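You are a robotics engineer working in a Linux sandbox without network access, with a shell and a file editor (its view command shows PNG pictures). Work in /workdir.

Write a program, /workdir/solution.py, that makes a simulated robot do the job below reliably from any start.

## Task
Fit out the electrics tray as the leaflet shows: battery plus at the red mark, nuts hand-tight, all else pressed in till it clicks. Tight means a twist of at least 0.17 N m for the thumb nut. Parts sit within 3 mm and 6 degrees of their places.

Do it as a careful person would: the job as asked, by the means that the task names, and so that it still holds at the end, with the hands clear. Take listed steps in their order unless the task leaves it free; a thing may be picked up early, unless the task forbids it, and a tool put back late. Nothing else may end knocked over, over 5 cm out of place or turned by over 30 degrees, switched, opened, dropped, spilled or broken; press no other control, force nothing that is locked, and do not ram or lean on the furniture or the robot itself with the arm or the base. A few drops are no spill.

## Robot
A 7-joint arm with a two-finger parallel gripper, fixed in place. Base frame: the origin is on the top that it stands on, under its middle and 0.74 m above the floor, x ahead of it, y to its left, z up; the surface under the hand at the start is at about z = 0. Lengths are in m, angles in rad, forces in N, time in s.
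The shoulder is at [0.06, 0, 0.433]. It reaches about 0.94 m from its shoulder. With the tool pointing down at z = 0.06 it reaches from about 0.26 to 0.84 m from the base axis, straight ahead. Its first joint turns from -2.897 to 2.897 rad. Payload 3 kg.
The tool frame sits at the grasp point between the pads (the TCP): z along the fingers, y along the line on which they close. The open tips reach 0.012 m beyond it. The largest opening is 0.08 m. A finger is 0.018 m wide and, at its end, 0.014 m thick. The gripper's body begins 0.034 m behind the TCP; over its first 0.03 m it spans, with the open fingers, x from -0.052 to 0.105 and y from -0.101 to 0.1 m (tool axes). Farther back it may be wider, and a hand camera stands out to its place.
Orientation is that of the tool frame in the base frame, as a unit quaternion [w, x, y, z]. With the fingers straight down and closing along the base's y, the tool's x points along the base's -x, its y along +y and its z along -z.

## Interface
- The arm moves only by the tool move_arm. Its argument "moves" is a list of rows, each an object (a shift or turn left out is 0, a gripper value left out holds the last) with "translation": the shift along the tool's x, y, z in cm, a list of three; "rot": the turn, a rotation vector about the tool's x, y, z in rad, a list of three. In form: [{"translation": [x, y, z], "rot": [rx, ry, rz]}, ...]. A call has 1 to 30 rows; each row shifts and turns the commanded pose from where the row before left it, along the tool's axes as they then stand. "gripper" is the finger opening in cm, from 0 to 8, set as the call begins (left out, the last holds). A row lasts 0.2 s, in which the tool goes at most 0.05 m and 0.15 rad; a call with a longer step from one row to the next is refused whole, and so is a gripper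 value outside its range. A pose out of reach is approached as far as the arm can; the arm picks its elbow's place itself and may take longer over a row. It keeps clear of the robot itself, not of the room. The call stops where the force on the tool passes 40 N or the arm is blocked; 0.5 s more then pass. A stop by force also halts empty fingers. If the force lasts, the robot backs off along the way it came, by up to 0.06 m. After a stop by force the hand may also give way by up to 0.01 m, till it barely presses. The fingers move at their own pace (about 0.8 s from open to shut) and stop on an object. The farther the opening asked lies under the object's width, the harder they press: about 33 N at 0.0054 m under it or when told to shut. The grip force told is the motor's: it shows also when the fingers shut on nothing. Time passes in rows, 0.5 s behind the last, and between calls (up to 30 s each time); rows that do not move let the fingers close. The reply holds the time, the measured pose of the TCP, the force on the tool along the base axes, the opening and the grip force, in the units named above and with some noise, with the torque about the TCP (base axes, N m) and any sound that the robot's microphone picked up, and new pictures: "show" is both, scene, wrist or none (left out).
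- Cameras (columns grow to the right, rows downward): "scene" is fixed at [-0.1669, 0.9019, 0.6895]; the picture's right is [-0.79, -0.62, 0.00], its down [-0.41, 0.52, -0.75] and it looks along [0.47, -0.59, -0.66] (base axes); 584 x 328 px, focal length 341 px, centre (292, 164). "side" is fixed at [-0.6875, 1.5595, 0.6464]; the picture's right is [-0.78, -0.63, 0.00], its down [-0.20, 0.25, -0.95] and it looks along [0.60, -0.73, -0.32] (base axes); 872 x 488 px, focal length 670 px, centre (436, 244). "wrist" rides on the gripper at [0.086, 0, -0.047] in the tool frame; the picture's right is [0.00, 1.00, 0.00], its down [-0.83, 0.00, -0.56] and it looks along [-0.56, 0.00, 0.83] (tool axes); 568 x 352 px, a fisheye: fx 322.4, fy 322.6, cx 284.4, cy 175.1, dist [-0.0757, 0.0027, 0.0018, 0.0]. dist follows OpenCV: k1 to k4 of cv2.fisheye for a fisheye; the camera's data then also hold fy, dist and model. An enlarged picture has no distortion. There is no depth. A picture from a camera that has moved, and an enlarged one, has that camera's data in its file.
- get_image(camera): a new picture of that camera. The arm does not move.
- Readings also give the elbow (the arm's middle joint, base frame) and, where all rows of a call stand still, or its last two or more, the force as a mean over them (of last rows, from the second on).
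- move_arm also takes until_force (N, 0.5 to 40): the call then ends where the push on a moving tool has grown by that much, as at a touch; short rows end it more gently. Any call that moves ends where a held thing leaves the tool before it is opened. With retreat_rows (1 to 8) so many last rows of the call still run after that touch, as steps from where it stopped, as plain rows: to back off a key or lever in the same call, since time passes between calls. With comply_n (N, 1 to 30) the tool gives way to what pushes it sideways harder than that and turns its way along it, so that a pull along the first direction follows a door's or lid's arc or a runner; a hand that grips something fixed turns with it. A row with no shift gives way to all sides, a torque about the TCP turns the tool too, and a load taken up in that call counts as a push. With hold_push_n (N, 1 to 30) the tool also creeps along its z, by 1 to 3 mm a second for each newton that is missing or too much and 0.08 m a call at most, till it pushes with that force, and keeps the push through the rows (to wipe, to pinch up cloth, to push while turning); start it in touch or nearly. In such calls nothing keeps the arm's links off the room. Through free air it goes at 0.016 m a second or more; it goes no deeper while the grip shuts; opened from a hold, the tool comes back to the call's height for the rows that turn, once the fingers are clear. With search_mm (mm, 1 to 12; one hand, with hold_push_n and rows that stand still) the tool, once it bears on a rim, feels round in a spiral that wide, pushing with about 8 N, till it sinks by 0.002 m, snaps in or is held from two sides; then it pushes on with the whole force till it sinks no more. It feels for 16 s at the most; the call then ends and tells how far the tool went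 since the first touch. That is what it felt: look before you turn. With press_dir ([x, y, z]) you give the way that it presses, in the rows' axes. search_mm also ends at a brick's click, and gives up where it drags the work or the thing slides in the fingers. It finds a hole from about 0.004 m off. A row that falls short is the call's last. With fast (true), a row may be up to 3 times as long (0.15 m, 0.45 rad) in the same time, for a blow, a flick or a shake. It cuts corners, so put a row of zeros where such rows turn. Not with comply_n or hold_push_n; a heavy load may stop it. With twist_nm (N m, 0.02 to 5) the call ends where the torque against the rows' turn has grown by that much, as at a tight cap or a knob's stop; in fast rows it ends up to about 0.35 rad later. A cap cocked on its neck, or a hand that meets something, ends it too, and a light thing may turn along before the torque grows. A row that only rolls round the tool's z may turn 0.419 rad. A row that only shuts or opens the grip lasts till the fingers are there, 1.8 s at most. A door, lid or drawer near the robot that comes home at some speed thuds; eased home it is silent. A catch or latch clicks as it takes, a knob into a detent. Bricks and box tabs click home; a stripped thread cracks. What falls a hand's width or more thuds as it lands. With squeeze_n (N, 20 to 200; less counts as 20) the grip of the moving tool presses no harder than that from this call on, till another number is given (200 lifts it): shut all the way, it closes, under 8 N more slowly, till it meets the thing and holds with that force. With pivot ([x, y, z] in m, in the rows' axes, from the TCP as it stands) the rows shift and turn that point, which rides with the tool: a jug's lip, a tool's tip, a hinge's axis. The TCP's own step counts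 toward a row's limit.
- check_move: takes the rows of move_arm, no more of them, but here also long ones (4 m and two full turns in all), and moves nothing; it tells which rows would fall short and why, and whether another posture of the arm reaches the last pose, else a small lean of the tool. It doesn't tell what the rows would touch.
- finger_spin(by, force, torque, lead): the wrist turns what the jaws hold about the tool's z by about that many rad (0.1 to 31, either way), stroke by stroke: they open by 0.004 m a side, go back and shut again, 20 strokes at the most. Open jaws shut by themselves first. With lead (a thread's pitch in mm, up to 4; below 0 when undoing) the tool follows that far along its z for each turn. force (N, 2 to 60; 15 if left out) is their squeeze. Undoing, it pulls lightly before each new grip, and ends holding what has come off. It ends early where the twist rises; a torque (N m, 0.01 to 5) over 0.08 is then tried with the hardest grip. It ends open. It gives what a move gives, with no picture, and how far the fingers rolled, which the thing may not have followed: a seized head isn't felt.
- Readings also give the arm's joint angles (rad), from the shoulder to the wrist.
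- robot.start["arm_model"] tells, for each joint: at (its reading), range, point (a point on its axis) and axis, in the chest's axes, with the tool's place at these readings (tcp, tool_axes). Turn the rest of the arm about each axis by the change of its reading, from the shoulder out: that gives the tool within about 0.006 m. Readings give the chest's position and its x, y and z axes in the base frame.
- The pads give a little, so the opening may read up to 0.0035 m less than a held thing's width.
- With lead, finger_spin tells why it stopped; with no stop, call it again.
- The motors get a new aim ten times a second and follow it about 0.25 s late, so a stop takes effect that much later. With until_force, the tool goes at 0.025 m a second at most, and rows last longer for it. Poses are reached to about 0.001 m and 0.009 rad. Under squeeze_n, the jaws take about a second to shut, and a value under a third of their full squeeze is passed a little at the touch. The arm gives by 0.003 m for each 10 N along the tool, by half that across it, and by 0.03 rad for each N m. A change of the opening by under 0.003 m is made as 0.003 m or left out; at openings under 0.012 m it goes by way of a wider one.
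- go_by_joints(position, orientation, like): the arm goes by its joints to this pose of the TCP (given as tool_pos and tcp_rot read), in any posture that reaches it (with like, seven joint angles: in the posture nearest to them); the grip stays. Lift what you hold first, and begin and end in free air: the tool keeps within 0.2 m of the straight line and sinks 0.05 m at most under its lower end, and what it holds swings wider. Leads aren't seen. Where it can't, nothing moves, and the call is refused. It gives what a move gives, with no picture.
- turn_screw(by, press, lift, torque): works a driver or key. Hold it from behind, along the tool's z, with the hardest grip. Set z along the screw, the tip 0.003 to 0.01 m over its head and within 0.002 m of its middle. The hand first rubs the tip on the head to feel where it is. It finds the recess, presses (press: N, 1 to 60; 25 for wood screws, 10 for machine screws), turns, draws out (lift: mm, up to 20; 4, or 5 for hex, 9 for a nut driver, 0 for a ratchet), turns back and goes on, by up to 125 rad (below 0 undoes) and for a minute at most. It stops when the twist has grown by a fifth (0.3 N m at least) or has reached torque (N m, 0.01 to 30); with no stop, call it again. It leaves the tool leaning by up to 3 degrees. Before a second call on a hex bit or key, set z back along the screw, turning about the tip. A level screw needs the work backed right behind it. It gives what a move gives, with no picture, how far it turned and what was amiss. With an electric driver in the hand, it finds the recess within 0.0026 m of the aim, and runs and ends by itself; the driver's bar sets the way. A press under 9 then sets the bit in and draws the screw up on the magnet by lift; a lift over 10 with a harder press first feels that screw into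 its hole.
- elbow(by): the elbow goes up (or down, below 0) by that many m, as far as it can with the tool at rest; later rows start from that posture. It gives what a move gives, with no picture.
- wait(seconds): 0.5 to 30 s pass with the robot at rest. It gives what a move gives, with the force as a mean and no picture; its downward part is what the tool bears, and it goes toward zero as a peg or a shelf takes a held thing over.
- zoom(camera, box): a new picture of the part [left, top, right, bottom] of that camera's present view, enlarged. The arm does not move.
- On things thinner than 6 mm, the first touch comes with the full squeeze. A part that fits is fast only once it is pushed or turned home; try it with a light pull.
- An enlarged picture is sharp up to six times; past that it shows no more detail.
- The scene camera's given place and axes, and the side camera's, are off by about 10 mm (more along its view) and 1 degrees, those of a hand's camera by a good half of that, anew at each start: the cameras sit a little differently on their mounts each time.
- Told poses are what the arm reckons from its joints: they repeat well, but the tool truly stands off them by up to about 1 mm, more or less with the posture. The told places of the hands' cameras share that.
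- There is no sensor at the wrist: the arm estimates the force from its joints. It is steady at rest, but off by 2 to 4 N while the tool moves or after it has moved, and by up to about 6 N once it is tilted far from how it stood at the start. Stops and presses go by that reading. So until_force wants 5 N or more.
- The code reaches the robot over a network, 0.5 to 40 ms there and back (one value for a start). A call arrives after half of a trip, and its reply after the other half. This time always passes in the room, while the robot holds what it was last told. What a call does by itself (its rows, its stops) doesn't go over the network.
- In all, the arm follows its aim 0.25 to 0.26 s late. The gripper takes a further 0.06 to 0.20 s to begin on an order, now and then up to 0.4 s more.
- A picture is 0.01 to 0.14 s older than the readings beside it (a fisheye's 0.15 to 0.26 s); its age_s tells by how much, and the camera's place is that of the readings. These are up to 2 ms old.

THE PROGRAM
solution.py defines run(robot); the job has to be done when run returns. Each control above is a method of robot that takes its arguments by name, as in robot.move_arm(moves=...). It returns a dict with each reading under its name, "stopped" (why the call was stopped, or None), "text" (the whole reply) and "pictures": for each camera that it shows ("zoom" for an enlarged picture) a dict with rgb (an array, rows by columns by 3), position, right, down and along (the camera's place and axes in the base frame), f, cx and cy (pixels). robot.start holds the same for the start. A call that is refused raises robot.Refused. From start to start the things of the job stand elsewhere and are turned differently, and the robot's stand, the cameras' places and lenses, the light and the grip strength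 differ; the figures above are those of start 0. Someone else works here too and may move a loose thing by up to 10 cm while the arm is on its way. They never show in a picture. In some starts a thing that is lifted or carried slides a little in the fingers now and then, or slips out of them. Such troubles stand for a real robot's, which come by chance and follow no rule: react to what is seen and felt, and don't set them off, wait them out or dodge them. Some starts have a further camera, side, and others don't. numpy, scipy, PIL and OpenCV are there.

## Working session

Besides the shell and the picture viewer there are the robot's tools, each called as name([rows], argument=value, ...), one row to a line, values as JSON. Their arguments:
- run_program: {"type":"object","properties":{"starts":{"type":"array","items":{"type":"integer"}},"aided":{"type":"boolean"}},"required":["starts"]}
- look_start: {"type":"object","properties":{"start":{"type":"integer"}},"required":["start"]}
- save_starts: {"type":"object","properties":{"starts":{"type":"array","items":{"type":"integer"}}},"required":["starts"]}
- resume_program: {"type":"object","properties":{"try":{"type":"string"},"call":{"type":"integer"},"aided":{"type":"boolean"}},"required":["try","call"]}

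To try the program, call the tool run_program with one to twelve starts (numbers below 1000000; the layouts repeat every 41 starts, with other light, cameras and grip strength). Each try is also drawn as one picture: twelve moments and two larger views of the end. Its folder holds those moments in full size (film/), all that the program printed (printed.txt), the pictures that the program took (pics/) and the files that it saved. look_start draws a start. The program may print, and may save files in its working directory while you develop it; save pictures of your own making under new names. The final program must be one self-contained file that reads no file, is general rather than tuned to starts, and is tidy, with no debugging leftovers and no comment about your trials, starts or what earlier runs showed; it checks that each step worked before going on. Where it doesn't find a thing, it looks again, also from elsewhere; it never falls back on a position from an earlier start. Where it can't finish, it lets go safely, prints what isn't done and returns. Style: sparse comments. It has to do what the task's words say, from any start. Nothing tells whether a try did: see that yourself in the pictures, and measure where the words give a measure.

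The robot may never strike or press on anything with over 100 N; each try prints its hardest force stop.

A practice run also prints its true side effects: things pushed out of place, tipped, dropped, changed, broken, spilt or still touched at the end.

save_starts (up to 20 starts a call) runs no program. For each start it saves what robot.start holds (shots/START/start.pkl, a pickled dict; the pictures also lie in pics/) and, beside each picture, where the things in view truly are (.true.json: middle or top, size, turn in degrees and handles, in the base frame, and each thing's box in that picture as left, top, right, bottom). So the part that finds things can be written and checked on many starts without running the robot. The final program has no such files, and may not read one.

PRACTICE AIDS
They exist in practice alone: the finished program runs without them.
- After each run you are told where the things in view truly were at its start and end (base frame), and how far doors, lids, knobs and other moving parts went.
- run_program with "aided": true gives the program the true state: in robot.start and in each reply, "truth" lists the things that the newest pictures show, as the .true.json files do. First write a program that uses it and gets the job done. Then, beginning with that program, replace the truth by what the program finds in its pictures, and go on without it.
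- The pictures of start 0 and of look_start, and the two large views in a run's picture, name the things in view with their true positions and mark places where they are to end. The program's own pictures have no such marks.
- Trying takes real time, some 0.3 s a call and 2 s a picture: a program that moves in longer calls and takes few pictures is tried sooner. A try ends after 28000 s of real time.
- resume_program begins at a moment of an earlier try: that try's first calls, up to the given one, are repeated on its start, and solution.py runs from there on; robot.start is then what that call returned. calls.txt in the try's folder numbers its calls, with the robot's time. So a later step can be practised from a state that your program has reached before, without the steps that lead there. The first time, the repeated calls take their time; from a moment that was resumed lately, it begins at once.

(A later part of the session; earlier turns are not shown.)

```bash
cd /workdir; cat src/62_planner.py src/70_lookout.py
```

```text
class Seat:
    """A place that takes a part from above. The part is clear of it while its foot is over entry."""

    def __init__(self, kind, x, y, foot, entry):
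        self.kind, self.T, self.entry = kind, pose((x, y, foot)), entry
        self.clicks = kind not in (BATTERY, BAR, NUT)
        self.part, self.clicked, self.tries = None, False, 0

    def poses(self, G):
        """For each grip, the poses in which to let go of the part, and their costs."""
        ends = self.T @ pose(R=rot(2, around(24 if self.kind.round else self.kind.fold)))
        tilt = np.arccos(np.clip(-G[:, 2, 2], -1, 1))
        cost = np.where(tilt < 0.8, 4.5 * tilt + 3 * tilt ** 2, np.inf)
        if self.kind is NUT:
            cost = np.where(tilt < 0.1, cost + norm(G[:, :2, 3]), np.inf)
        return np.broadcast_to(ends, (len(G),) + ends.shape), np.outer(cost, np.ones(len(ends)))

    def miss(self, T):
        """How far a part at T is from sitting here: sideways, upwards and by turn."""
        d = T[:3, 3] - self.T[:3, 3]
        turns = [angle_between(T[:3, 2], UP)]
        if not self.kind.round:
            turns = [norm(spin_of(rot(2, yaw) @ T[:3, :3])) for yaw in around(self.kind.fold)]
        return norm(d[:2]), d[2], min(turns)

    def takes(self, T):
        """Whether a part at T has entered far enough to be pressed home."""
        aside, _, turn = self.miss(T)
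        return aside < 3.5 and T[2, 3] < self.entry - 1 and turn < (0.3 if self.clicks else 0.08)

    def has(self, T):
        aside, above, turn = self.miss(T)
        return aside < 2.5 and above < 2 and turn < 0.12


class Slot(Seat):
    """An empty holder, or a gap between sockets, that keeps a fuse upright while the hand takes a new grip."""

    def poses(self, G):
        yaw, lean, past = grid((0, PI), steps(0.2, 0.1), (0, 3.5)).T
        ends = pose(self.T[:3, 3] + 7 * UP, rot(2, yaw) @ rot(1, lean)) @ pose(-7 * UP)
        P = ends @ G[:, None]
        tips = P[..., 2, 3] + TIP * P[..., 2, 2] - abs(P[..., 2, :2]) @ (9, 24)
        lift = np.maximum(self.entry + 1.2 - past - tips, 0.8)
        tilt = np.arccos(np.clip(-P[..., 2, 2], -1, 1))
        cost = 0.3 * np.maximum(lift - 2.5, 0) + 15 * lean ** 2 + tilt + 3 * (abs(G[:, None, 1, 1]) < 0.9)
        return shifted(ends, lift[..., None] * UP), np.where((lift < 7) & (tilt < 1.1), cost, np.inf)


class Part:
    """T is None while the part is lost or held. A sure part can be reached for without a closer look."""

    def __init__(self, kind):
        self.kind, self.T, self.G, self.seat = kind, None, None, None
        self.sure = False
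        self.last = None
        self.moves = 0
        self.failed = []
        self.mirages = Boxes()

    def remoteness(self, seat):
        if self.T is None:
            return np.inf
        return norm(self.T[:3, 3] - seat.T[:3, 3]) + 150 * len(self.failed) - 900 * (self.moves > 0 or seat.takes(self.T))


class Plan:
    """A pinch (the tool at P, coming from the direction way) and the pose that the part ends in; or a push."""

    def __init__(self, cost=np.inf, **details):
        self.cost, self.goal, self.push = cost, None, None
        self.__dict__.update(details)


def cheaper(*plans):
    return min(plans, key=lambda plan: plan.cost)


def rest_poses(kind, G):
    """For each grip, the ways to set the part on a floor, and how far each is from ready to be fitted."""
    ups = np.r_[EYE, -EYE[:2]] * np.ones((len(G), 1, 1))
    if kind.round:
        across = unit(np.cross(G[:, :3, 1], UP) + 1e-6 * G[:, :3, 0] * (1, 1, 0))
        ups = np.stack([across, -across, ups[:, 2]] + [-ups[:, 2]] * (kind is NUT), 1)
    left = np.where(abs(ups[..., 2]) > 0.5, 0.0, STEP + 1)
    if kind in FUSES.values():
        left = np.where(abs(ups[..., 0]) > 0.5, STEP + 3, np.inf)
    axis = np.cross(ups, UP) + 1e-9 * EYE[0]
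    T = pose(R=spin((unit(axis) * angle_between(ups, UP)[..., None]).reshape(-1, 3)))
    T = shifted(T, -kind.middle(T) * (1, 1, 0) - np.outer(kind.lowest(T), UP))
    return T.reshape(len(G), -1, 4, 4), left


class Planner(Station):
    """Works out the next step for a part. Its goal is the seat, a slot, or a floor (None)."""

    def __init__(self, robot):
        super().__init__(robot)
        self.parts = []
        self.strains, self.slots = {}, {}

    def boxes(self, *without):
        return sum([p.kind.boxes.at(p.T) for p in self.parts if p.T is not None and p not in without], Boxes())

    def obstacles(self):
        return self.fixed + self.loose + self.boxes()

    def around(self, *without):
        return FITTINGS + ROOM + self.stand + self.boxes(*without)

    def strain(self, P, way=UP):
        key = (*np.round(P[:3, 3] / 20), *np.round(P[:3, 1:3].ravel() * 14), *np.round(way * 3))
        if key not in self.strains:
            self.strains[key] = self.posture(P, [shifted(P, way * HOVER)], self.fixed)[1]
        return self.strains[key]

    def good_slots(self, part, seat):
        """The best free slots for a fuse, each with the cost of going on from there to the seat."""
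        if (part, seat) not in self.slots:
            found = []
            for slot in (Slot(part.kind, *place) for place in SLOTS):
                if self.boxes().distance(slot.T[:3, 3] + 10 * UP).min(initial=99) > 6:
                    tilted = pose(slot.T[:3, 3] + 25 * UP, tool(around(2)[:, None], np.array([-0.6, 0.6]))).reshape(-1, 4, 4)
                    entering = min(passage(tilted, 19, UP, self.around(part)) + [self.strain(P) for P in tilted])
                    onward = self.pinch(part, slot.T, seat, limit=12, goals=[seat]).cost if entering < 8 else np.inf
                    found.append((entering + onward + 0.7 * (slot.T[2, 3] == PLATE_TOP), slot, onward))
            found.sort(key=lambda item: item[0])
            self.slots[part, seat] = [(slot, onward) for cost, slot, onward in found[:3] if cost < np.inf]
        return self.slots[part, seat]

    def goals(self, part, seat):
        """The goals that lead towards the seat, and what is left to do after each."""
        slots = self.good_slots(part, seat) if seat and part.kind in FUSES.values() else []
        least = min([onward for _, onward in slots], default=0)
        return {**({seat: 0} if seat else {}), **{slot: STEP + onward - least for slot, onward in slots}, None: 0}

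    def goal_costs(self, part, goal, G, without=()):
        """The part's end poses for each grip; their first costs; and the slower costs of room and of the arm's strain."""
        if goal:
            obstacles, length = self.around(part, *without), goal.entry + 12 - goal.T[2, 3]
            return (*goal.poses(G), lambda P, width: passage(P, width, UP, obstacles, length=length), self.strain)
        ends, left = rest_poses(part.kind, G)
        tilt = np.arccos(np.clip(-(ends[..., 2, :3] * G[:, None, :3, 2]).sum(-1), -1, 1))
        prior = np.where(tilt < 1.06, STEP + left + np.minimum(left, STEP) * 0.5 * part.moves + 0.4 * tilt ** 2, np.inf)
        return ends, prior, lambda P, width: passage(shifted(P, UP * 0.4), width, UP, Boxes(), FLOOR, 0), lambda P: 0.3

    def choose(self, part, grips, goal, left, limit, without):
        """The best pairing of a grip with one of the part's poses at the goal."""
        ends, prior, room, strain = self.goal_costs(part, goal, grips.G, without)
        count = prior.shape[1]

        def tools(index):
            i, j = np.divmod(index, count)
            return ends[i, j] @ grips.G[i], grips.width[i]

        extras = [lambda index: grips.access(index // count), lambda index: room(*tools(index)),
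                  lambda index: self.strain(grips.P[index // count], grips.ways[index // count]) + strain(tools(index)[0])]
        best, cost = cheapest((prior + left + grips.cost[:, None]).ravel(), extras, limit)
        if best is None:
            return Plan()
        i, j = divmod(best, count)
        return Plan(cost, part=part, P=grips.P[i], G=grips.G[i], width=grips.width[i], way=grips.ways[i],
                    flush=grips.flush[i], end=ends[i, j], goal=goal)

    def pinch(self, part, T, seat, without=(), limit=25.0, skew=True, goals=None):
        """The best way to take the part from T towards the seat, or out of the way if there is no seat."""
        goals = dict.fromkeys(goals, 0) if goals else self.goals(part, seat)
        rebate = STEP + 1 if part.kind in FUSES.values() and T[2, 2] < 0.6 else 0
        best, limit = Plan(), limit + rebate
        for skewed in (False, True)[:1 + skew]:
            if best.cost < STEP + 5 + rebate:
                break
            grips = Grips(part, T, self.around(part, *without), skewed)
            for goal, left in goals.items():
                if len(grips.G) and (not skewed or not goal or goal.kind is COVER):
                    most = min(limit, best.cost, 12 + rebate if goal else np.inf)
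                    best = cheaper(best, self.choose(part, grips, goal, left, most, without))
        best.cost -= rebate
        return best

    def ending(self, part, width, seat):
        """Where to take the part that is held."""
        best = Plan()
        for goal, left in self.goals(part, seat).items():
            ends, prior, room, strain = self.goal_costs(part, goal, part.G[None])
            P = ends[0] @ part.G
            prior = prior[0] + left + (0.1 * norm(P[:, :3, 0] - self.arm.T[:3, 0]) if goal else STEP)
            i, cost = cheapest(prior, [lambda i: room(P[i], width), lambda i: strain(P[i])], best.cost)
            if i is not None:
                best = Plan(cost, end=ends[0, i], goal=goal)
        return best

    def free_spots(self, part, end, start, seat):
        """Places on a floor with room for the part, apart from each other, and their costs."""
        spots = floor_of((-440, 460, -260, 200), 20).reshape(-1, 3)
        size = norm(carry(end, part.kind.corners)[:, :2]).max()
        edge = rot(2, around(8))[:, :, 0] * (size + 10)
        flat = (ground_level(spots[:, None] + edge) == spots[:, 2:]).all(1)
        room = self.around(part).distance(spots + UP * 8).min(1) - size
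        reach = norm(spots[:, :2] - self.arm.base[:2, 3])
        way = norm(spots - start) + (norm(spots - seat.T[:3, 3]) if seat else 0)
        cost = 20 / np.clip(room, 1, 70) + ((reach - 510) / 150) ** 2 + way / 500 + 0.5 * (spots[:, 2] == PLATE_TOP)
        cost[~flat | (room < 12)] = np.inf
        if not seat:
            cost += 3 * (spots[:, 2] == PLATE_TOP) + 3 * (norm(spots - start) < 110)
        found = []
        while len(found) < 14 and cost.min() < np.inf:
            found.append((spots[cost.argmin()], cost.min()))
            cost[norm(spots - found[-1][0]) < 55] = np.inf
        return found

    def free_spot(self, part, end, width, start, seat):
        """Where to set down the part, which end gives on a floor, so that the next step is easy."""
        spots = self.free_spots(part, end, start, seat)
        T = np.reshape([pose(spot, rot(2, around(16))) @ end for spot, _ in spots], (-1, 4, 4))
        cost = np.repeat([c for _, c in spots], 16) + passage(shifted(T @ part.G, UP * 0.4), width, UP, self.around(part), spare=3)
        cost += [self.strain(P) if c < np.inf else 0 for P, c in zip(T @ part.G, cost)]
        if not np.isfinite(cost).any():
            raise Trouble('there is no free spot for the ' + part.kind.name)
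        best, least = T[cost.argmin()], np.inf
        for looked in range(16 if seat else 0):
            i = cost.argmin()
            if cost[i] + max(1.5, 0.7 * looked) >= least or cost[i] == np.inf:
                break
            total = cost[i] + self.pinch(part, T[i], seat, limit=min(least - cost[i], 25), skew=False).cost
            best, least = (T[i], total) if total < least else (best, least)
            cost[i] = np.inf
            cost += 0.5 * (abs(T - T[i])[:, :3, :3].max((1, 2)) < 0.5) + 0.2 * (norm(T[:, :3, 3] - T[i, :3, 3]) < 40)
        return best

    def shove(self, part, seat, without=(), limit=25.0):
        """The best push with shut fingers that brings the part to where it can be pinched."""
        kind, T = part.kind, part.T
        obstacles, corners = self.around(part, *without), carry(T, kind.corners)
        low, middle = corners[:, 2].min(), kind.middle(T)
        level = T[:3, abs(T[2, :3]).argmin()]
        best = Plan(limit)
        for heading in np.arctan2(level[1], level[0]) + around(4 if kind.radius > 40 else 8):
            d = rot(2, heading)[:, 0]
            far = np.arange(0, 100, 2.0)
            gaps = clearance(kind.boxes, shifted(T, np.outer(far, d) + UP), obstacles + GROUND).min(1)
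            free = (gaps > min(gaps[0], 0.9) - 0.5) & (ground_level(middle + np.outer(far + 12, d)) >= low - 2)
            longest = far[np.cumprod(free).sum() - 1]
            yaw, tilt, height = grid(around(4), steps(0.7, 0.175), np.unique(np.minimum((1, 6, 11), np.ptp(corners[:, 2]) - 3.5))).T
            R = tool(heading + yaw, tilt)
            P = pose(middle * (1, 1, 0) + np.outer(low + height + abs(R[:, 2]) @ (9, 14, TIP), UP), R)
            P = shifted(P, -R[:, :, 2] * (1, 1, 0) * TIP - d * (middle @ d - (corners @ d).min() + 40))
            for _ in range(5):
                P = shifted(P, np.outer(clearance(fingers(0, 0), P, kind.boxes.at(T), 40).min(1) - 2.5, d))
            ways = np.where(tilt[:, None], -R[:, :, 2], UP)
            cost = STEP + 2 + 2 * abs(tilt) + 0.05 * height + passage(P, 0, ways, obstacles, spare=0)
            done = 0
            for length in sorted({min(v, longest) for v in (12, 22, 34, 48, 66, 90)} - {0, 2, 4}):
                for part_way in np.arange(length + 2.5, done, -8):
                    cost = np.maximum(cost, STEP + 2 + passage(shifted(P, d * part_way), 0, UP, obstacles, length=0, spare=0))
                done = length
                i, total = cheapest(cost, [lambda i: self.strain(P[i], ways[i])], best.cost - 1)
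                if i is None:
                    break
                total += length / 40
                total += self.pinch(part, shifted(T, d * length), seat, without, best.cost - total).cost
                if total < best.cost:
                    best = Plan(total, part=part, P=P[i], way=ways[i], push=d * (length + 2.5))
        return best if best.cost < limit else Plan()

    def next_step(self, part, seat, depth=0):
        """What to do next to get the part to the seat or out of the way: this may be to move another part."""
        best = self.pinch(part, part.T, seat)
        if best.cost < 10 + 2 * part.moves:
            return best
        if depth == 0:
            best = cheaper(best, self.shove(part, seat, limit=min(best.cost, 25)))
        sites = [part.kind.middle(part.T)] + ([seat.T[:3, 3]] if seat else [])
        near = [(p.kind.boxes.at(p.T).distance(np.array(sites)).min(), p) for p in self.parts
                if p is not part and p.T is not None and not p.seat]
        near = [p for gap, p in sorted(near, key=lambda item: item[0]) if gap < 130][:5]
        for without in [[p] for p in near] + [near[:n] for n in range(2, len(near) + 1)]:
            limit = min(best.cost, 40) - (STEP + 2) * len(without)
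            if depth > 1 or limit < 2 or (len(without) > 1 and best.cost < 20):
                break
            freed = self.pinch(part, part.T, seat, without, limit)
            if depth == 0 and min(best.cost, freed.cost) > 20 and (len(without) == len(near) or without[0] in near[:2]):
                freed = self.shove(part, seat, without, limit)
            if freed.cost < np.inf:
                plan = self.next_step(without[0], None, depth + 1)
                plan.cost += freed.cost + (STEP + 2) * (len(without) - 1) - 2
                best = cheaper(best, plan)
        return best


SLOTS = ([(x + 10, y, PLATE_TOP, top) for x, y, _, _, top in FUSE_SOCKETS[:-1]]
         + [(x, y, BOARD_TOP, top) for x, y, _, _, top in HOLDERS[:6]])


def leaflet():
    """The seats, step by step."""
    def plugs(kinds, sockets):
        return [Seat(kind, x, y, PLATE_TOP, top) for kind, (x, y, *_, top) in zip(kinds, sockets)]

    return [plugs([FUSES[amps] for amps in (5, 10, 15, 10, 20, 30)], FUSE_SOCKETS)[::-1],
            [Seat(COVER, -58, -48, PLATE_TOP, 44)],
            plugs((RELAY, RELAY, FLASHER), SOCKETS[6:8] + [ROUND_SOCKET]),
            plugs((REGULATOR, IGNITION), SOCKETS[8:]),
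            [Seat(BATTERY, -45, 58, PLATE_TOP, 49)],
            [Seat(BAR, -45, 67, 110, STUD_TOP)],
            [Seat(NUT, x, y, 120, STUD_TOP) for x, y in STUDS],
            [Seat(RED_CAP, -85, 49, 111, 119), Seat(BLACK_CAP, -5, 49, 111, 119)]]


# ---------------------------------------------------------------- keeping track of the parts

STOCK = ([BATTERY, COVER, IGNITION, FLASHER, REGULATOR, RELAY, RELAY, BAR, NUT, NUT, RED_CAP, BLACK_CAP]
         + [FUSES[amps] for amps in (30, 15, 10, 10, 20, 5)])
ANYWHERE = Boxes.span((-500, 500), (-200, 230), (0, 115))
LEAFLET = Boxes(ROOM.T[0], ROOM.h[0] - (0, 22, 0))


def difference(kind, A, B):
    """How far apart two poses of a part put its corners."""
    return norm(carry(A, kind.corners)[:, None] - carry(B, kind.corners)).min(1).max()


class Lookout(Planner):
    def __init__(self, robot):
        super().__init__(robot)
        self.parts = [Part(kind) for kind in STOCK]
        self.inspected = None
        self.surveys = 0

    def look(self, points, grain=0.3):
        """A view of the points; the arm's frame is set right by it."""
        self.arm.base = self.nominal
        view = self.shoot(points, grain)
        self.arm.base = self.relate(view, self.boxes() + self.load.at(self.arm.T)) @ self.nominal
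        return view

    def look_from(self, bearing, centre, distance, points, grain=0.3):
        try:
            self.travel(*self.viewpoint(centre, distance, bearing))
        except Trouble:
            return []
        return [self.look(points, grain)]

    def bearings(self):
        present = np.arctan2(self.arm.T[1, 0], self.arm.T[0, 0])
        roomy = 1 if self.arm.q[6] > -0.8 else -1
        return present + roomy * np.array([0, 2.1, 4.2, 1.0])

    def note(self, part, T, sure):
        part.T, part.last, part.sure = T, part.kind.middle(T), sure

    def seek(self, part, views, region):
        """Searches the views for a part; a pose is offered only once till a close look has confirmed it."""
        find = search(part.kind, views, region, self.boxes() + part.mirages, LEAFLET + self.stand)
        if find and find.share > 0.42:
            self.note(part, find.T, find.share > 0.72 and find.resting)
            part.mirages += part.kind.boxes.at(find.T)

    def take_stock(self, views):
        for view in views:
            self.relate(view, self.boxes())
        for part in self.parts:
            if part.T is None:
                self.seek(part, views, TABLE)

    def survey_anew(self):
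        self.loose, self.arm.base = ANYWHERE, self.nominal
        self.surveys += 1
        try:
            self.take_stock(self.survey(0.7 * (-1) ** self.surveys))
        finally:
            self.loose = Boxes()

    def hunt(self, part):
        """Looks for a lost part round its last place, then everywhere."""
        if part.last is not None:
            x, y, _ = centre = part.last * (1, 1, 0) + 20 * UP
            part.last, views = None, []
            self.loose = Boxes.block(260, 260, (0, 30 + 2 * part.kind.radius), x, y)
            for bearing in self.bearings():
                if len(views) < 2:
                    views += self.look_from(bearing, centre, 300, centre + CORNERS * (140, 140, 0), 0.45)
            self.loose = Boxes()
            self.seek(part, views, (x - 135, x + 135, y - 135, min(y + 135, 260)))
        if part.T is None:
            self.survey_anew()
        if part.T is None:
            part.mirages = Boxes()
            raise Trouble('the %s was not found' % part.kind.name)

    def patches(self, part, views):
        kind = part.kind
        return patches_round(kind, views, kind.middle(part.T), kind.radius + 6, FITTINGS + self.boxes(part))

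    def locate(self, part, views):
        """The part near the place where it is thought to be."""
        kind, known, patches = part.kind, self.boxes(part), self.patches(part, views)
        if not patches:
            return None
        x, y, _ = centre = kind.middle(part.T)
        far = 14 + kind.radius
        best = settle(kind, patches, part.T)
        for enough, attempt in ((0.85, lambda: search_near(kind, views, centre, 14, known)),
                                (0.72, lambda: search_by_colour(kind, views, (x - far, x + far, y - far, y + far), known, LEAFLET))):
            if best.share < enough:
                best = max(best, attempt() or best, key=lambda find: find.score)
        return best

    def inspect(self, part):
        """Looks closely at a part from several sides; one that is not there counts as lost."""
        kind, centre, views, find = part.kind, part.kind.middle(part.T), [], None
        points = centre + CORNERS * (kind.radius + 22) * (1, 1, 0.5)
        for bearing in self.bearings():
            views += self.look_from(bearing, centre, 130 + 1.7 * kind.radius, points, 0.3 + kind.radius / 600)
            if len(views) > 1:
                find = self.locate(part, views)
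                if len(views) > 2 or not find or not 0.4 < find.share < 0.7:
                    break
        if not find or find.share < 0.5:
            part.T, part.sure = None, False
            return
        self.note(part, find.T, True)
        self.inspected, part.mirages = part, Boxes()
        for other in self.parts:
            if other is not part and other.T is not None and not other.seat:
                patches = other.kind.boxes.at(other.T).distance(centre).min() < kind.radius + 25 and self.patches(other, views)
                find = patches and settle(other.kind, patches, other.T)
                if find and find.share > 0.65:
                    self.note(other, find.T, other.sure)

    def sighted(self, part, views=None):
        """Tells whether the part lies as thought, by a look from where the hand is; small shifts are taken over."""
        kind = part.kind
        points = kind.middle(part.T) + CORNERS * (kind.radius + 20) * (1, 1, 0.4)
        patches = self.patches(part, views or [self.look(points, 0.3 + kind.radius / 400)])
        find = patches and refine(kind, patches, part.T, True, rise=0.05)
        if find and not find.hidden and find.share > 0.55 and difference(kind, find.T, part.T) < 4 + kind.radius / 20:
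            self.note(part, find.T, True)
        else:
            part.sure = part is self.inspected and (not find or find.hidden or find.share > 0.38)
        return part.sure

    def in_hand(self, view, part, loose=False):
        """The grip on a held part as the view shows it, and the share of the part that bears it out."""
        kind, hand, held = part.kind, self.arm.T, inv(part.G)
        pads = fingers(self.arm.width - 1.2, self.arm.width).at(hand)
        patch = Patch(view, kind.middle(hand @ held), kind.radius + 16, kind.colour, 0.25, pads, kind.accent)
        to_camera = inv(view.T) @ hand
        sight = unit((kind.middle(held) - inv(to_camera)[:3, 3]) * (1, 0, 1))
        axes = np.array([sight, EYE[1], np.cross(sight, EYE[1])])
        spread = np.array([DEPTH, 0.8, 1.5, 0.02, 0.06, 0.02]) * (1 + 3 * loose)

        def attempt(slide, turn, reaches):
            def place(x):
                return moved(shifted(held, slide), np.r_[x[:3] @ axes, x[3:] + EYE[1] * turn], kind.centre)

            found = place(align(kind.shape, [patch], lambda x: [to_camera @ place(x)], spread, reaches))
            good, due = support(kind.shape, [patch], hand @ found)
            return good / max(due, 1.5 * kind.radius) - 0.012 * difference(kind, found, held), found

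        share, found = attempt(np.zeros(3), 0, (2, 1.5, 1, 0.7))
        if share < 0.7 or difference(kind, found, held) > 2:
            spread[0] = 1.5
            slides = [np.zeros(3)] + [d * far for d in (-hand[2, :3] * (1, 0, 1), EYE[0], -EYE[0]) for far in (3, 6)]
            other = max((attempt(slide, turn, (2.5, 1.5, 1, 0.7)) for slide in slides for turn in steps(0.4, 0.2)),
                        key=lambda item: item[0])
            if other[0] > share + 0.05:
                share, found = other
        return (inv(found) if share > 0.4 else part.G), share
DEPTH=0.3
```

```bash
cd /workdir; cat src/80_fitter.py src/90_run.py; cat dev/spy.py
```

```text
# ---------------------------------------------------------------- handling the parts

TIGHT = 0.27
DITHER = np.array([(0, 0, 0), (0, 0, 0), (1.3, 0, 0), (-1.3, 0, 0), (0, 1.3, 0), (0, -1.3, 0)])


def flush(kind, G):
    """The grip once the closing fingers have turned the part onto its faces."""
    held = inv(G)
    R = held[:3, :3]
    faces = np.r_[R.T, -R.T]
    if kind.round:
        across = unit(EYE[1] - R[:, 2] * R[1, 2])
        faces = np.array([R[:, 2], -R[:, 2], across])
    face = faces[faces[:, 1].argmax()]
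    held = moved(held, np.r_[0, 0, 0, unit(np.cross(face, EYE[1])) * angle_between(face, EYE[1])], kind.centre)
    reach = carry(held, kind.corners)[:, 1]
    return inv(shifted(held, -EYE[1] * (reach.max() + reach.min()) / 2))


def breadth(part):
    return np.ptp(carry(inv(part.G), part.kind.corners)[:, 1])


def upright(T, foot):
    return pose(foot, rot(2, np.arctan2(T[1, 0], T[0, 0])))


class Handler(Lookout):
    """Picks parts up, sets them down and pushes them."""

    def __init__(self, robot):
        super().__init__(robot)
        self.held = None

    def opening(self, P, width, way, obstacles):
        """How far to open the fingers round a part: as wide as the room beside it bears."""
        least = passage(P[None], width, way, obstacles)[0]
        for spare in (6, 4.5, 3.2, 2.2, 1.5):
            if passage(P[None], width, way, obstacles, spare=spare)[0] <= max(least + 0.1, tightness(spare)):
                break
        return min(width + 2 * spare, 80)

    def hover(self, P, way=UP, height=HOVER, extra=0.0):
        """Goes to where the tool can come straight down on P from, or up to extra higher."""
        A = shifted(P, way * height)
        for more in (extra, extra / 2, 0) if extra else [0]:
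            L = shifted(A, UP * more)
            q = self.posture(P, [A, L], self.fixed)[0]
            if q is not None and (not more or min(self.gaps(q[None])) > 8):
                if norm(L[:3, 3] - self.arm.T[:3, 3]) > 25 or abs(q - self.arm.q).max() > 0.3:
                    self.travel(L, q)
                elif not self.arm.line(L, 10):
                    raise Trouble('the arm was stopped on its way')
                return
        raise Trouble('a place is out of reach')

    def descend(self, P, way=UP, gap=4.0, past=0.0):
        """Comes down on P, the last part slowly; returns how far it is left short."""
        self.inspected = None
        aim = self.arm.approach(P, way, gap)
        if aim is not None:
            self.arm.feel(shifted(aim, -way * past), 5.5, 1.3)
        return (self.arm.T[:3, 3] - P[:3, 3]) @ way

    def withdraw(self, way=UP, far=HOVER):
        self.arm.line(shifted(self.arm.T, way * far), 8)

    def retarget(self, plan):
        """The pinch on the part as it is seen from over it, or None if it has to be planned anew."""
        part, kind = plan.part, plan.part.kind
        before = part.T
        if not self.sighted(part):
            return None
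        if kind.round:
            turn = spin(np.cross(before[:3, 2], part.T[:3, 2]))
            part.T = kind.placed(turn @ before[:3, :3], kind.middle(part.T))
        P = part.T @ plan.G
        planned, now = passage(np.array([plan.P, P]), plan.width, plan.way, self.around(part))
        if now > planned + 2.5:
            part.failed += [plan.P] * int(difference(kind, part.T, before) < 0.5)
            return None
        return P

    def pick(self, plan):
        part, kind, arm = plan.part, plan.part.kind, self.arm
        arm.grip(self.opening(plan.P, plan.width, plan.way, self.around(part)))
        self.hover(plan.P, plan.way, extra=0.7 * kind.radius)
        P = self.retarget(plan)
        if P is None:
            return False
        part.failed.append(P)
        part.sure = False
        arm.line(shifted(P, plan.way * HOVER), 10)
        depth = carry(part.T, kind.corners)[:, 2].max() - fingers(arm.width, arm.width).at(P).corners()[:, 2].min()
        short = self.descend(P, plan.way, np.clip(depth + 1, 4, 14))
        if short > 2.5:
            self.withdraw(plan.way, HOVER - min(short, 20))
            raise Trouble('the fingers met something beside the ' + kind.name)
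        if arm.stopped:
            arm.nudge(UP * 0.4)
        opening, part.G = arm.width, flush(kind, inv(part.T) @ arm.T)
        arm.grip(0)
        if not -4.2 < arm.width - breadth(part) < 2 + 4 * (not plan.flush) or arm.width < 0.9:
            arm.grip(opening)
            self.withdraw(plan.way)
            raise Trouble('the fingers missed the ' + kind.name)
        self.held, self.load, part.T, part.mirages = part, kind.boxes.at(inv(part.G)), None, Boxes()
        arm.feel(shifted(arm.goal, plan.way * 12), 9 + 5 * (kind is BATTERY), 2.5)
        self.withdraw(plan.way, HOVER - 8)
        self.check_hold()
        part.failed = []
        return True

    def check_hold(self):
        part = self.held
        if self.arm.width < max(breadth(part) - 6, 0.9) or 'left the tool' in self.arm.text:
            part.last = part.kind.middle(self.arm.T @ inv(part.G))
            self.held, self.load = None, Boxes()
            raise Trouble('the %s slipped from the fingers' % part.kind.name)

    def look_at_load(self, points=(), loose=False):
        part, kind = self.held, self.held.kind
        self.check_hold()
        corners = carry(self.arm.T @ inv(part.G), kind.centre + (kind.corners - kind.centre) * 1.3)
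        view = self.look(np.r_[corners, np.reshape(points, (-1, 3))], 0.28 + kind.radius / 600)
        part.G = self.in_hand(view, part, loose)[0]
        self.load = kind.boxes.at(inv(part.G))
        return view

    def release(self, T, sure=True):
        part, arm = self.held, self.arm
        arm.grip(self.opening(arm.T, breadth(part), UP, self.around(part)))
        self.held, self.load = None, Boxes()
        self.note(part, T, sure)
        self.withdraw(far=HOVER + 0.5 * part.kind.radius)

    def set_down(self, end, seat):
        part, arm = self.held, self.arm
        T = self.free_spot(part, end, breadth(part), arm.T[:3, 3], seat)
        self.hover(T @ part.G, height=20)
        self.look_at_load(T[:3, 3] + CORNERS * (20, 20, 0))
        P = T @ part.G
        level = clearance(fingers(arm.width, arm.width + 12) + HAND, P, GROUND).min() > -0.8
        if not level:
            P = pose(P[:3, 3], arm.T[:3, :3])
            P = shifted(P, UP * (part.kind.lowest(T) - part.kind.lowest(P @ inv(part.G))))
        arm.line(shifted(P, UP * 20), 10)
        arm.feel(shifted(P, UP * 4), 7, 4)
        arm.feel(shifted(P, -UP * 2.5), 5.5, 1.3)
        self.check_hold()
        short = arm.T[2, 3] - P[2, 3]
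        arm.line(shifted(arm.T, UP * 0.3))
        part.moves += 1
        self.release(pose((arm.T @ inv(part.G))[:3, 3] * (1, 1, 0) + UP * T[2, 3], T[:3, :3]), level and short < 2.5)

    def push(self, plan):
        part, arm = plan.part, self.arm
        arm.grip(0)
        self.hover(plan.P, plan.way)
        part.failed.append(plan.P)
        part.sure = False
        if self.descend(plan.P, plan.way, 10) > 2.5:
            self.withdraw(plan.way, 20)
            raise Trouble('the fingers met something beside the ' + part.kind.name)
        if arm.stopped:
            arm.nudge(UP * 0.6)
        start, along = arm.T[:3, 3], unit(plan.push)
        arm.feel(shifted(arm.goal, plan.push), 10, 3)
        self.note(part, shifted(part.T, along * max(norm(arm.T[:3, 3] - start) - 2.5, 0)), False)
        arm.nudge(-along * 3)
        self.withdraw(plan.way if passage(arm.T[None], 0, UP, self.around(part), spare=0)[0] > 3 else UP)


class Fitter(Handler):
    """Fills the seats."""

    def __init__(self, robot):
        super().__init__(robot)
        self.steps = leaflet()

    def align_seat(self, seat, view):
        """A cap's seat goes with the battery."""
        battery = self.parts[0]
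        patch = Patch(view, seat.T[:3, 3], 90, 'grey', 0.3, self.boxes(battery) + self.load.at(self.arm.T), 'red')
        T = fit(BATTERY.shape, [patch], battery.T, [0.8, 0.8, 0.3, 1e-5, 1e-5, 0.01], (2, 1.5, 1, 0.7))
        seat.T[:2, 3] = carry(T, [(-40 if seat.kind is RED_CAP else 40, -9, 0)])[0, :2]

    def line_up(self, end, goal):
        """Looks at the held part over its goal; returns the tool's end pose, or None if the grip does not allow it."""
        part = self.held
        room, height = self.goal_costs(part, goal, part.G[None])[2], goal.entry + 12 - end[2, 3]
        planned = room((end @ part.G)[None], breadth(part))[0]
        self.hover(end @ part.G, height=height)
        mouth = goal.T[:3, 3] * (1, 1, 0) + UP * goal.entry
        view = self.look_at_load(mouth + CORNERS * (part.kind.radius + 20) * (1, 1, 0))
        if part.kind in (RED_CAP, BLACK_CAP):
            self.align_seat(goal, view)
            end[:2, 3] = goal.T[:2, 3]
        for lift in (0, 0.7, 1.4) if isinstance(goal, Slot) else [0]:
            P = shifted(end @ part.G, UP * lift)
            if room(P[None], breadth(part))[0] < min(planned + 2.5, 16):
                self.arm.line(shifted(P, UP * (height - lift)), 10)
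                return P
        return None

    def stand(self, end, slot):
        """Stands the held fuse in a slot; tells whether that worked."""
        part, P = self.held, self.line_up(end, slot)
        if P is None:
            return False
        self.descend(P, gap=max(slot.entry + 0.5 - end[2, 3], 1))
        self.check_hold()
        if (self.arm.T @ inv(part.G))[2, 3] > slot.entry - 1.5:
            self.withdraw(far=10)
            return False
        part.moves += 1
        self.release(upright(end, slot.T[:3, 3]), False)
        return True

    def drive(self, P, seat):
        """Pushes the held part into its seat; returns how far it is left short."""
        arm, depth = self.arm, seat.entry - seat.T[2, 3]
        aim = arm.approach(P, UP, depth + 1)
        if aim is not None:
            if not seat.clicks:
                arm.feel(shifted(aim, -UP * 3), 7 + 4 * (seat.kind is BATTERY), 2)
            elif arm.feel(shifted(aim, UP * min(6, depth)), 9, 2) < 3:
                arm.line(shifted(aim, -UP * 8), 1.2, until_force=16)
                if not arm.clicked and arm.T[2, 3] < P[2, 3] + 6 and seat.kind not in FUSES.values():
                    arm.line(shifted(aim, -UP * 12), 1.2, until_force=31)
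        return arm.T[2, 3] - P[2, 3]

    def insert(self, end, seat):
        """Puts the held part into its seat; tells whether that worked."""
        part, arm = self.held, self.arm
        arm.sounds.clear()
        for attempt, offset in enumerate(DITHER):
            P = self.line_up(end, seat)
            if P is None:
                return False
            short = self.drive(shifted(P, offset), seat)
            if short > 2 and not arm.clicked and attempt % 2 and part.kind not in FUSES.values():
                arm.line(arm.T, hold_push_n=10, search_mm=3, press_dir=(-arm.T[2, :3]).tolist())
                short = arm.T[2, 3] - P[2, 3]
            self.check_hold()
            if arm.clicked or short < (1 if seat.clicks else 2):
                arm.line(shifted(arm.T, UP * 0.3))
                seat.clicked, seat.tries = arm.clicked, 0
                self.release(upright(end, (arm.T @ inv(part.G))[:3, 3] * (1, 1, 0) + UP * seat.T[2, 3]))
                self.sighted(part)
                return True
            self.withdraw(far=seat.entry + 12 - seat.T[2, 3] - short)
        return False

    def deliver(self, seat, plan=None):
        """Takes the held part towards the seat, or else sets it down."""
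        part = self.held
        for attempt in range(4):
            plan = plan or self.ending(part, breadth(part), seat if attempt < 3 else None)
            if plan.cost == np.inf:
                end = level_with(part.kind, self.arm.T @ inv(part.G))[0]
                return self.set_down(shifted(end, -part.kind.middle(end) * (1, 1, 0) - UP * part.kind.lowest(end)), None)
            if not plan.goal:
                return self.set_down(plan.end, seat)
            if (self.insert if plan.goal is seat else self.stand)(plan.end.copy(), plan.goal):
                return
            plan = None

    def upright_over(self, point, width, part):
        """The easiest pose of the tool, fingers down, at a point."""
        P = pose(point, tool(around(24)))
        costs = 0.15 * norm(P[:, :3, 0] - self.arm.T[:3, 0]) + passage(P, width, UP, self.around(part), spare=0)
        best, _ = cheapest(costs, [lambda i: self.strain(P[i])])
        if best is None:
            raise Trouble('there is no room over the ' + part.kind.name)
        return P[best]

    def press(self, part, seat):
        """Presses a part home with shut fingers; tells whether it went all the way."""
        arm, kind = self.arm, part.kind
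        top = seat.T[:3, 3] + UP * (kind.top + TIP)
        raised = max(carry(part.T, kind.corners)[:, 2].max() + TIP - top[2], 0)
        P = self.upright_over(top, 0, part)
        arm.grip(0)
        self.hover(P, height=raised + 15)
        arm.sounds.clear()
        aim = arm.approach(P, UP, raised + 2)
        for force in (20, 32) if seat.clicks else [12]:
            if aim is not None and not arm.clicked:
                arm.line(shifted(aim, -UP * 13), 1.2, until_force=force)
        short = arm.T[2, 3] - top[2]
        seat.clicked |= arm.clicked
        self.withdraw(far=HOVER + 0.5 * kind.radius)
        self.inspected = None
        part.T = upright(part.T, seat.T[:3, 3] + UP * short * (short > 1.5 and not arm.clicked))
        self.sighted(part)
        return abs(short) < 1.5

    def screw(self, seat, angle, torque):
        """Turns a nut down its stud; returns how far, and whether it came to the torque."""
        part, arm = seat.part, self.arm
        P = self.upright_over(seat.T[:3, 3] * (1, 1, 0) + UP * (part.T[2, 3] + 6.5 + TIP), 33, part)
        arm.grip(34)
        self.hover(P, height=18)
        self.look(seat.T[:3, 3] + CORNERS * (45, 45, 0))
        if self.descend(P, gap=9) > 2:
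            self.withdraw(far=15)
            raise Trouble('the fingers met something beside a nut')
        height = arm.T[2, 3]
        rolled, tight = arm.twirl(angle, torque)
        part.T = shifted(part.T, UP * max(arm.T[2, 3] - height, 114 - part.T[2, 3]))
        self.withdraw()
        return rolled, tight

    def tighten(self, seats):
        """Runs both nuts down before either is made tight, so that the bar stays level."""
        for seat in seats:
            self.screw(seat, 31, 0.05)
        for seat in seats[::-1]:
            self.screw(seat, 15, 0.05)
        firm = 0
        for seat in seats * 4:
            rolled, tight = self.screw(seat, 15, TIGHT)
            firm = (firm + 1 if rolled < 1 else 1) * tight
            if firm == 2:
                return
        raise Trouble('the nuts did not come tight')

    def finish(self, part, seat):
        """Sees to a part that has entered its seat."""
        seat.tries += 1
        home = seat.has(part.T) and (seat.clicked or not seat.clicks)
        if not home and part.kind is not NUT:
            home = self.press(part, seat) or seat.clicked
        if home and part.sure and seat.has(part.T):
            part.seat, seat.part = seat, part

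    def advance(self, seat):
        """Takes one step towards filling the seat."""
        self.slots = {}
        if self.held:
            return self.deliver(seat if self.held.kind is seat.kind else None)
        for part in self.parts:
            if part.T is None and part.last is not None:
                return self.hunt(part)
        part = min((p for p in self.parts if p.kind is seat.kind and not p.seat), key=lambda p: p.remoteness(seat))
        if part.T is None:
            return self.hunt(part)
        if not part.sure:
            return self.inspect(part)
        if seat.takes(part.T) and seat.tries < 3:
            return self.finish(part, seat)
        seat.clicked = False
        plan = self.next_step(part, seat)
        if plan.cost == np.inf:
            part.sure = False
            raise Trouble('there is no way to take hold of the ' + part.kind.name)
        if not plan.part.sure or (plan.push is not None and plan.part is not self.inspected):
            self.inspect(plan.part)
        elif plan.push is not None:
            self.push(plan)
        elif self.pick(plan):
            if not plan.flush:
                self.look_at_load(loose=True)
            self.deliver(seat if plan.part is part else None, plan if plan.flush else None)

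    def fill(self, seat):
        setbacks = 0
        for _ in range(30):
            if seat.part or setbacks > 5:
                break
            try:
                self.advance(seat)
            except (Trouble, self.robot.Refused) as trouble:
                print('Setback:', trouble)
                setbacks += 1
                self.recover()

    def recover(self):
        if self.held:
            try:
                self.check_hold()
            except Trouble:
                pass
        if min(self.gaps(self.arm.q[None])) < 6:
            self.withdraw(far=20)

    def review(self, seats):
        """Looks over filled seats; one whose part is not in it counts as empty again."""
        centre, views = np.mean([seat.T[:3, 3] for seat in seats], 0), []
        corners = np.concatenate([seat.kind.boxes.at(seat.T).corners() for seat in seats])
        for bearing in (-PI / 2, 0, PI):
            if len(views) < 2:
                views += self.look_from(bearing, centre, 130 + np.ptp(corners[:, 0]) * 0.7, corners, 0.4)
        self.inspected = None
        for seat in seats:
            part, T = seat.part, seat.part.T
            if not self.sighted(part, views):
                self.inspect(part)
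            if part.T is None or not seat.has(part.T):
                part.seat, seat.part, seat.clicked, seat.tries = None, None, False, 0
            else:
                part.T = T

    def prepare(self):
        self.find_tray()
        self.loose = ANYWHERE
        self.take_stock(self.calibrate())
        self.loose = Boxes()
        if any(part.T is None for part in self.parts):
            self.survey_anew()

    def complete(self, seats, shown=()):
        for _ in range(3):
            for seat in [*shown, *seats]:
                self.fill(seat)
            if shown and all(seat.part for seat in shown):
                self.review(shown)
            if all(seat.part for seat in [*shown, *seats]):
                return
        raise Trouble('a step could not be finished')

    def work(self):
        self.prepare()
        for seats in self.steps:
            self.complete(seats, seats * (seats is self.steps[0]))
            if seats[0].kind is NUT:
                self.tighten(seats)
        self.complete([], sum(self.steps[1:], []))


def run(robot):
    fitter = Fitter(robot)
    try:
        fitter.work()
    except (Trouble, robot.Refused) as trouble:
        print('Stopped:', trouble)
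    missing = [seat.kind.name for seats in fitter.steps for seat in seats if not seat.part]
    print('Not fitted: ' + ', '.join(missing) if missing else 'The tray is fitted out.')
    fitter.withdraw(far=80)

import pickle, time, traceback, sys as _sys
_run = run
def run(robot):
    LOG=open('log.txt','w'); S={'t':0,'n':0,'truth':[],'depth':0,'F':None,'views':[],'t0':time.time(),'cpu':time.process_time()}
    np.set_printoptions(precision=1,suppress=True,linewidth=200)
    def log(*a):
        LOG.write('%4d %4.0f %s%s\n'%(S['n'],S['t'],' '*S['depth'],' '.join(str(x) for x in a))); LOG.flush()
    known=('t:','tool_pos','tcp_rot','ft_force','wrist_torque','grip_width','finger_force','joint angles','elbow','chest position','chest axes','joints allow','mean force','stops so far')
    class R:
        Refused=robot.Refused; start=robot.start
        def __getattr__(s,k):
            f=getattr(robot,k)
            def g(**kw):
                try: r=f(**kw)
                except robot.Refused as e: log('!refused',k,str(e)[:150]); raise
                S['n']+=1
                S['t']=r.get('t',S['t'])
                if r.get('truth'): S['truth']=r['truth']
                if k in('move_arm','go_by_joints','finger_spin'):
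                    ex=[l[:130] for l in r['text'].split('\n') if l and not l.startswith(known)]
                    F=S['F']
                    if ex and F: log('.',k[:4],(F.arm.base@np.r_[np.array(r['tool_pos'])*1000,1])[:3],'F',np.array(r['ft_force']),'w%.1f'%(r['grip_width']*1000),[e.replace('the force on the tool changed by as much as was asked','UF').split('; the')[0] for e in ex])
                return r
            return g
    SHORT={'scooter battery':'battery','hold-down bar':'bar','five amp fuse':'5 A fuse','ten amp fuse':'10 A fuse','fifteen amp fuse':'15 A fuse','twenty amp fuse':'20 A fuse','thirty amp fuse':'30 A fuse','thumb nut':'thumb nut','terminal cap':'cap','square relay':'relay','ignition unit':'ignition unit','finned regulator':'regulator','round flasher':'flasher','fuse cover':'fuse cover'}
    def mid(kind,T): return carry(T,[(kind.corners.min(0)+kind.corners.max(0))/2])[0]
    def tru(kind,T):
        F=S['F']; ts=[t for t in S['truth'] if SHORT.get(t['name'])==kind.name.replace('red ','').replace('black ','')]
        if not ts or T is None: return ''
        B=getattr(F,'true_base',None)
        if B is None:
            b=inv(F.nominal); a=np.round(np.arctan2(b[1,0],b[0,0])/(PI/4))*PI/4
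            c=min([(285,280),(235,380),(470,68),(285,380),(285,180),(400,-4),(380,-235),(380,-285),(435,103)],key=lambda c:norm(b[:2,3]-c))
            B=F.true_base=inv(pose((*c,0),rot(2,a)))
        m=mid(kind,T); cs=[carry(B,[np.array(t['centre'])*1000])[0] for t in ts]; i=int(np.argmin(norm(np.array(cs)-m)))
        return 'ERR%s tilt %d/%d'%(m-cs[i],np.degrees(angle_between(T[:3,2],UP)),ts[i]['tilt'])
    def show(x):
        if isinstance(x,Part): return '<%s %s>'%(x.kind.name,None if x.T is None else mid(x.kind,x.T))
        if isinstance(x,Seat): return '[%s %d]'%(x.kind.name,x.T[0,3])
        if isinstance(x,Find): return 'Find(%s z%s %.2f %s) %s'%(mid(x.kind,x.T),x.T[:3,2].round(2).tolist(),x.share,'R' if x.resting else 'free',tru(x.kind,x.T))
        if isinstance(x,Plan):
            if x.cost==np.inf and not hasattr(x,'end'): return 'Plan(none)'
            d=x.__dict__; return 'Plan(%.1f %s)'%(x.cost,' '.join([d['part'].kind.name if 'part' in d else '','P='+show(d['P']) if 'P' in d else '','push%s'%d['push'] if d.get('push') is not None else ('%s%d^%.0f'%(type(d['goal']).__name__,d['goal'].T[0,3],d['end'][2,3]-d['goal'].T[2,3]) if d.get('goal') else 'floor'),'w%.0f'%d['width'] if 'width' in d else '','' if d.get('flush',True) else 'SKEW']))
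        if isinstance(x,np.ndarray) and x.shape==(4,4): return '%s/y%d,t%d'%(x[:3,3],np.degrees(np.arctan2(x[1,1],x[0,1]))-90,np.degrees(np.arccos(np.clip(-x[2,2],-1,1)))*np.sign(x[2,0]+1e-9))
        if isinstance(x,(float,np.floating)): return '%.2f'%x
        if isinstance(x,(tuple,)): return '('+','.join(show(y) for y in x)+')'
        if isinstance(x,(list,View,Boxes)): return '_'
        return str(x)
    def wrap(cls,name,before=True):
        f=getattr(cls,name)
        def g(self,*a,**k):
            args=' '.join(show(x) for x in a); t0=time.process_time()
            if before: log(name,args)
            S['depth']+=1
            try: r=f(self,*a,**k)
            except Exception as e: S['depth']-=1; log('!'+name,type(e).__name__,e); raise
            S['depth']-=1; dt=time.process_time()-t0
            if not before or r is not None: log(('=' if before else name+' '+args+' ='),show(r),'(%.0fs cpu)'%dt if dt>3 and not before else '')
            return r
        setattr(cls,name,g)
    for n in 'pick insert stand set_down press screw push inspect hunt finish recover release review'.split(): wrap(Fitter,n)
    for n in 'next_step descend drive locate ending free_spot'.split(): wrap(Fitter,n,False)
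    def world(F): return [(p.kind.name,p.T,bool(p.seat),p.sure) for p in F.parts]
    _look=Fitter.look; _hand=Fitter.in_hand; _sighted=Fitter.sighted; _seek=Fitter.seek; _zoom=Fitter.zoom
    def zoom(self,boxes):
        v=_zoom(self,boxes); v.id=len(S['views']); S['views'].append([v,None]); S['views'][-1][1]=dict(n=S['n'],world=world(self),tool=self.arm.T,truth=S['truth'],q=self.arm.q)
        if v.id>14:
            old=S['views'][v.id-14]; old[0]=pack(old[0])
        return v
    def pack(v):
        if isinstance(v,dict): return v
        d=dict(v.__dict__); d['rgb']=cv2.imencode('.jpg',v.rgb,[1,95,cv2.IMWRITE_JPEG_SAMPLING_FACTOR,cv2.IMWRITE_JPEG_SAMPLING_FACTOR_444])[1]; d['valid']=cv2.imencode('.png',v.valid)[1]; d['blockers']=(v.blockers.T,v.blockers.h); return d
    def look(self,*a,**k):
        v=_look(self,*a,**k); d=self.arm.base@inv(self.nominal); m=v.middle
        S['views'][v.id][1].update(tool=self.arm.T,held=self.held and (self.held.kind.name,self.held.G))
        log('view',v.id,v.rgb.shape[:2],'drift',carry(d,[m])[0]-m,'tool',show(self.arm.T)); return v
    def in_hand(self,view,part,loose=False):
        G=part.G; G2,share=_hand(self,view,part,loose); k=part.kind; D=inv(G2)@G
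        S['views'][view.id][1]['G2']=G2
        log('in_hand %.2f'%share,'shift',k.middle(inv(G2))-k.middle(inv(G)),'turn',np.degrees(spin_of(D[:3,:3])),'w%.1f'%self.arm.width,tru(k,self.arm.T@inv(G2))); return G2,share
    def sighted(self,part,views=None):
        T=part.T; S['last']=None; r=_sighted(self,part,views); f=S['last']
        if f: S['views'][-1][1]['find']=(part.kind.name,f.T)
        log('sighted',part.kind.name if views else '',r,show(f),'HIDDEN' if f and f.hidden else '','moved %.1f'%difference(part.kind,f.T,T) if f else ''); return r
    _refine=refine; _search=search
    def refine2(*a,**k):
        S['last']=_refine(*a,**k); return S['last']
    def search2(*a,**k):
        S['note']=_search(*a,**k); return S['note']
    globals().update(refine=refine2,search=search2)
    def seek(self,part,views,region):
        t0=time.process_time(); S['note']=None; _seek(self,part,views,region); log('seek',part.kind.name,show(S['note']).split('ERR')[0],'%.0fs'%(time.process_time()-t0))
    Fitter.look=look; Fitter.in_hand=in_hand; Fitter.sighted=sighted; Fitter.seek=seek; Fitter.zoom=zoom
    _init=Fitter.__init__
    def init(self,r): _init(self,r); S['F']=self
    Fitter.__init__=init
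    _adv=Fitter.advance
    def advance(self,seat):
        if seat is not S.get('seat'): log('######',show(seat)); S['seat']=seat
        st={k:v for k,v in self.__dict__.items() if k in('mount','correction','gains','nominal','lens')}
        st.update(world=world(self),n=S['n'],base=self.arm.base,start={k:robot.start[k] for k in('arm_model','chest position') if k in robot.start},held=self.held and (self.parts.index(self.held),self.held.G),seats=[self.parts.index(s.part) if s.part else None for s in sum(self.steps,[])],q=self.arm.q,moves=[p.moves for p in self.parts])
        S.setdefault('states',[]).append(st)
        if time.time()-S['t0']>globals().get('LIMIT',4000): raise KeyboardInterrupt
        return _adv(self,seat)
    Fitter.advance=advance
    if 'STATE' in globals():
        st=STATE; S['n']=st['call']
        R.start={**st['start'],**robot.start,'pictures':{'wrist':st['lens']}}
        def prepare(F):
            for k in('mount','correction','gains','nominal'): setattr(F,k,st[k])
            F.arm.base=F.nominal; F.stand=STAND.at(F.nominal); F.fixed=GROUND+FITTINGS+ROOM+F.stand; F.arm.base=st['base']
            for p,(name,T,seated,sure) in zip(F.parts,st['world']): p.T=T; p.sure=sure; p.last=None if T is None else p.kind.middle(T)
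            for s,i in zip(sum(F.steps,[]),st['seats']):
                if i is not None: s.part=F.parts[i]; s.part.seat=s
            if st['held']: F.held=F.parts[st['held'][0]]; F.held.G=st['held'][1]; F.held.T=None; F.load=F.held.kind.boxes.at(inv(F.held.G))
            if 'EXPERIMENT' in globals():
                EXPERIMENT(F,log,S); raise KeyboardInterrupt
        Fitter.prepare=prepare
    if 'HOOK' in globals(): HOOK(S,log)
    try: _run(R())
    except KeyboardInterrupt: pass
    except BaseException: log(traceback.format_exc()); print(traceback.format_exc()[-600:])
    finally:
        print('robot %.0f s, real %.0f s, cpu %.0f s, calls %d'%(S['t'],time.time()-S['t0'],time.process_time()-S['cpu'],S['n']))
        pickle.dump(dict(views=[(pack(v),m) for v,m in S['views']],states=S.get('states',[])),open('spy.pkl','wb'))
```

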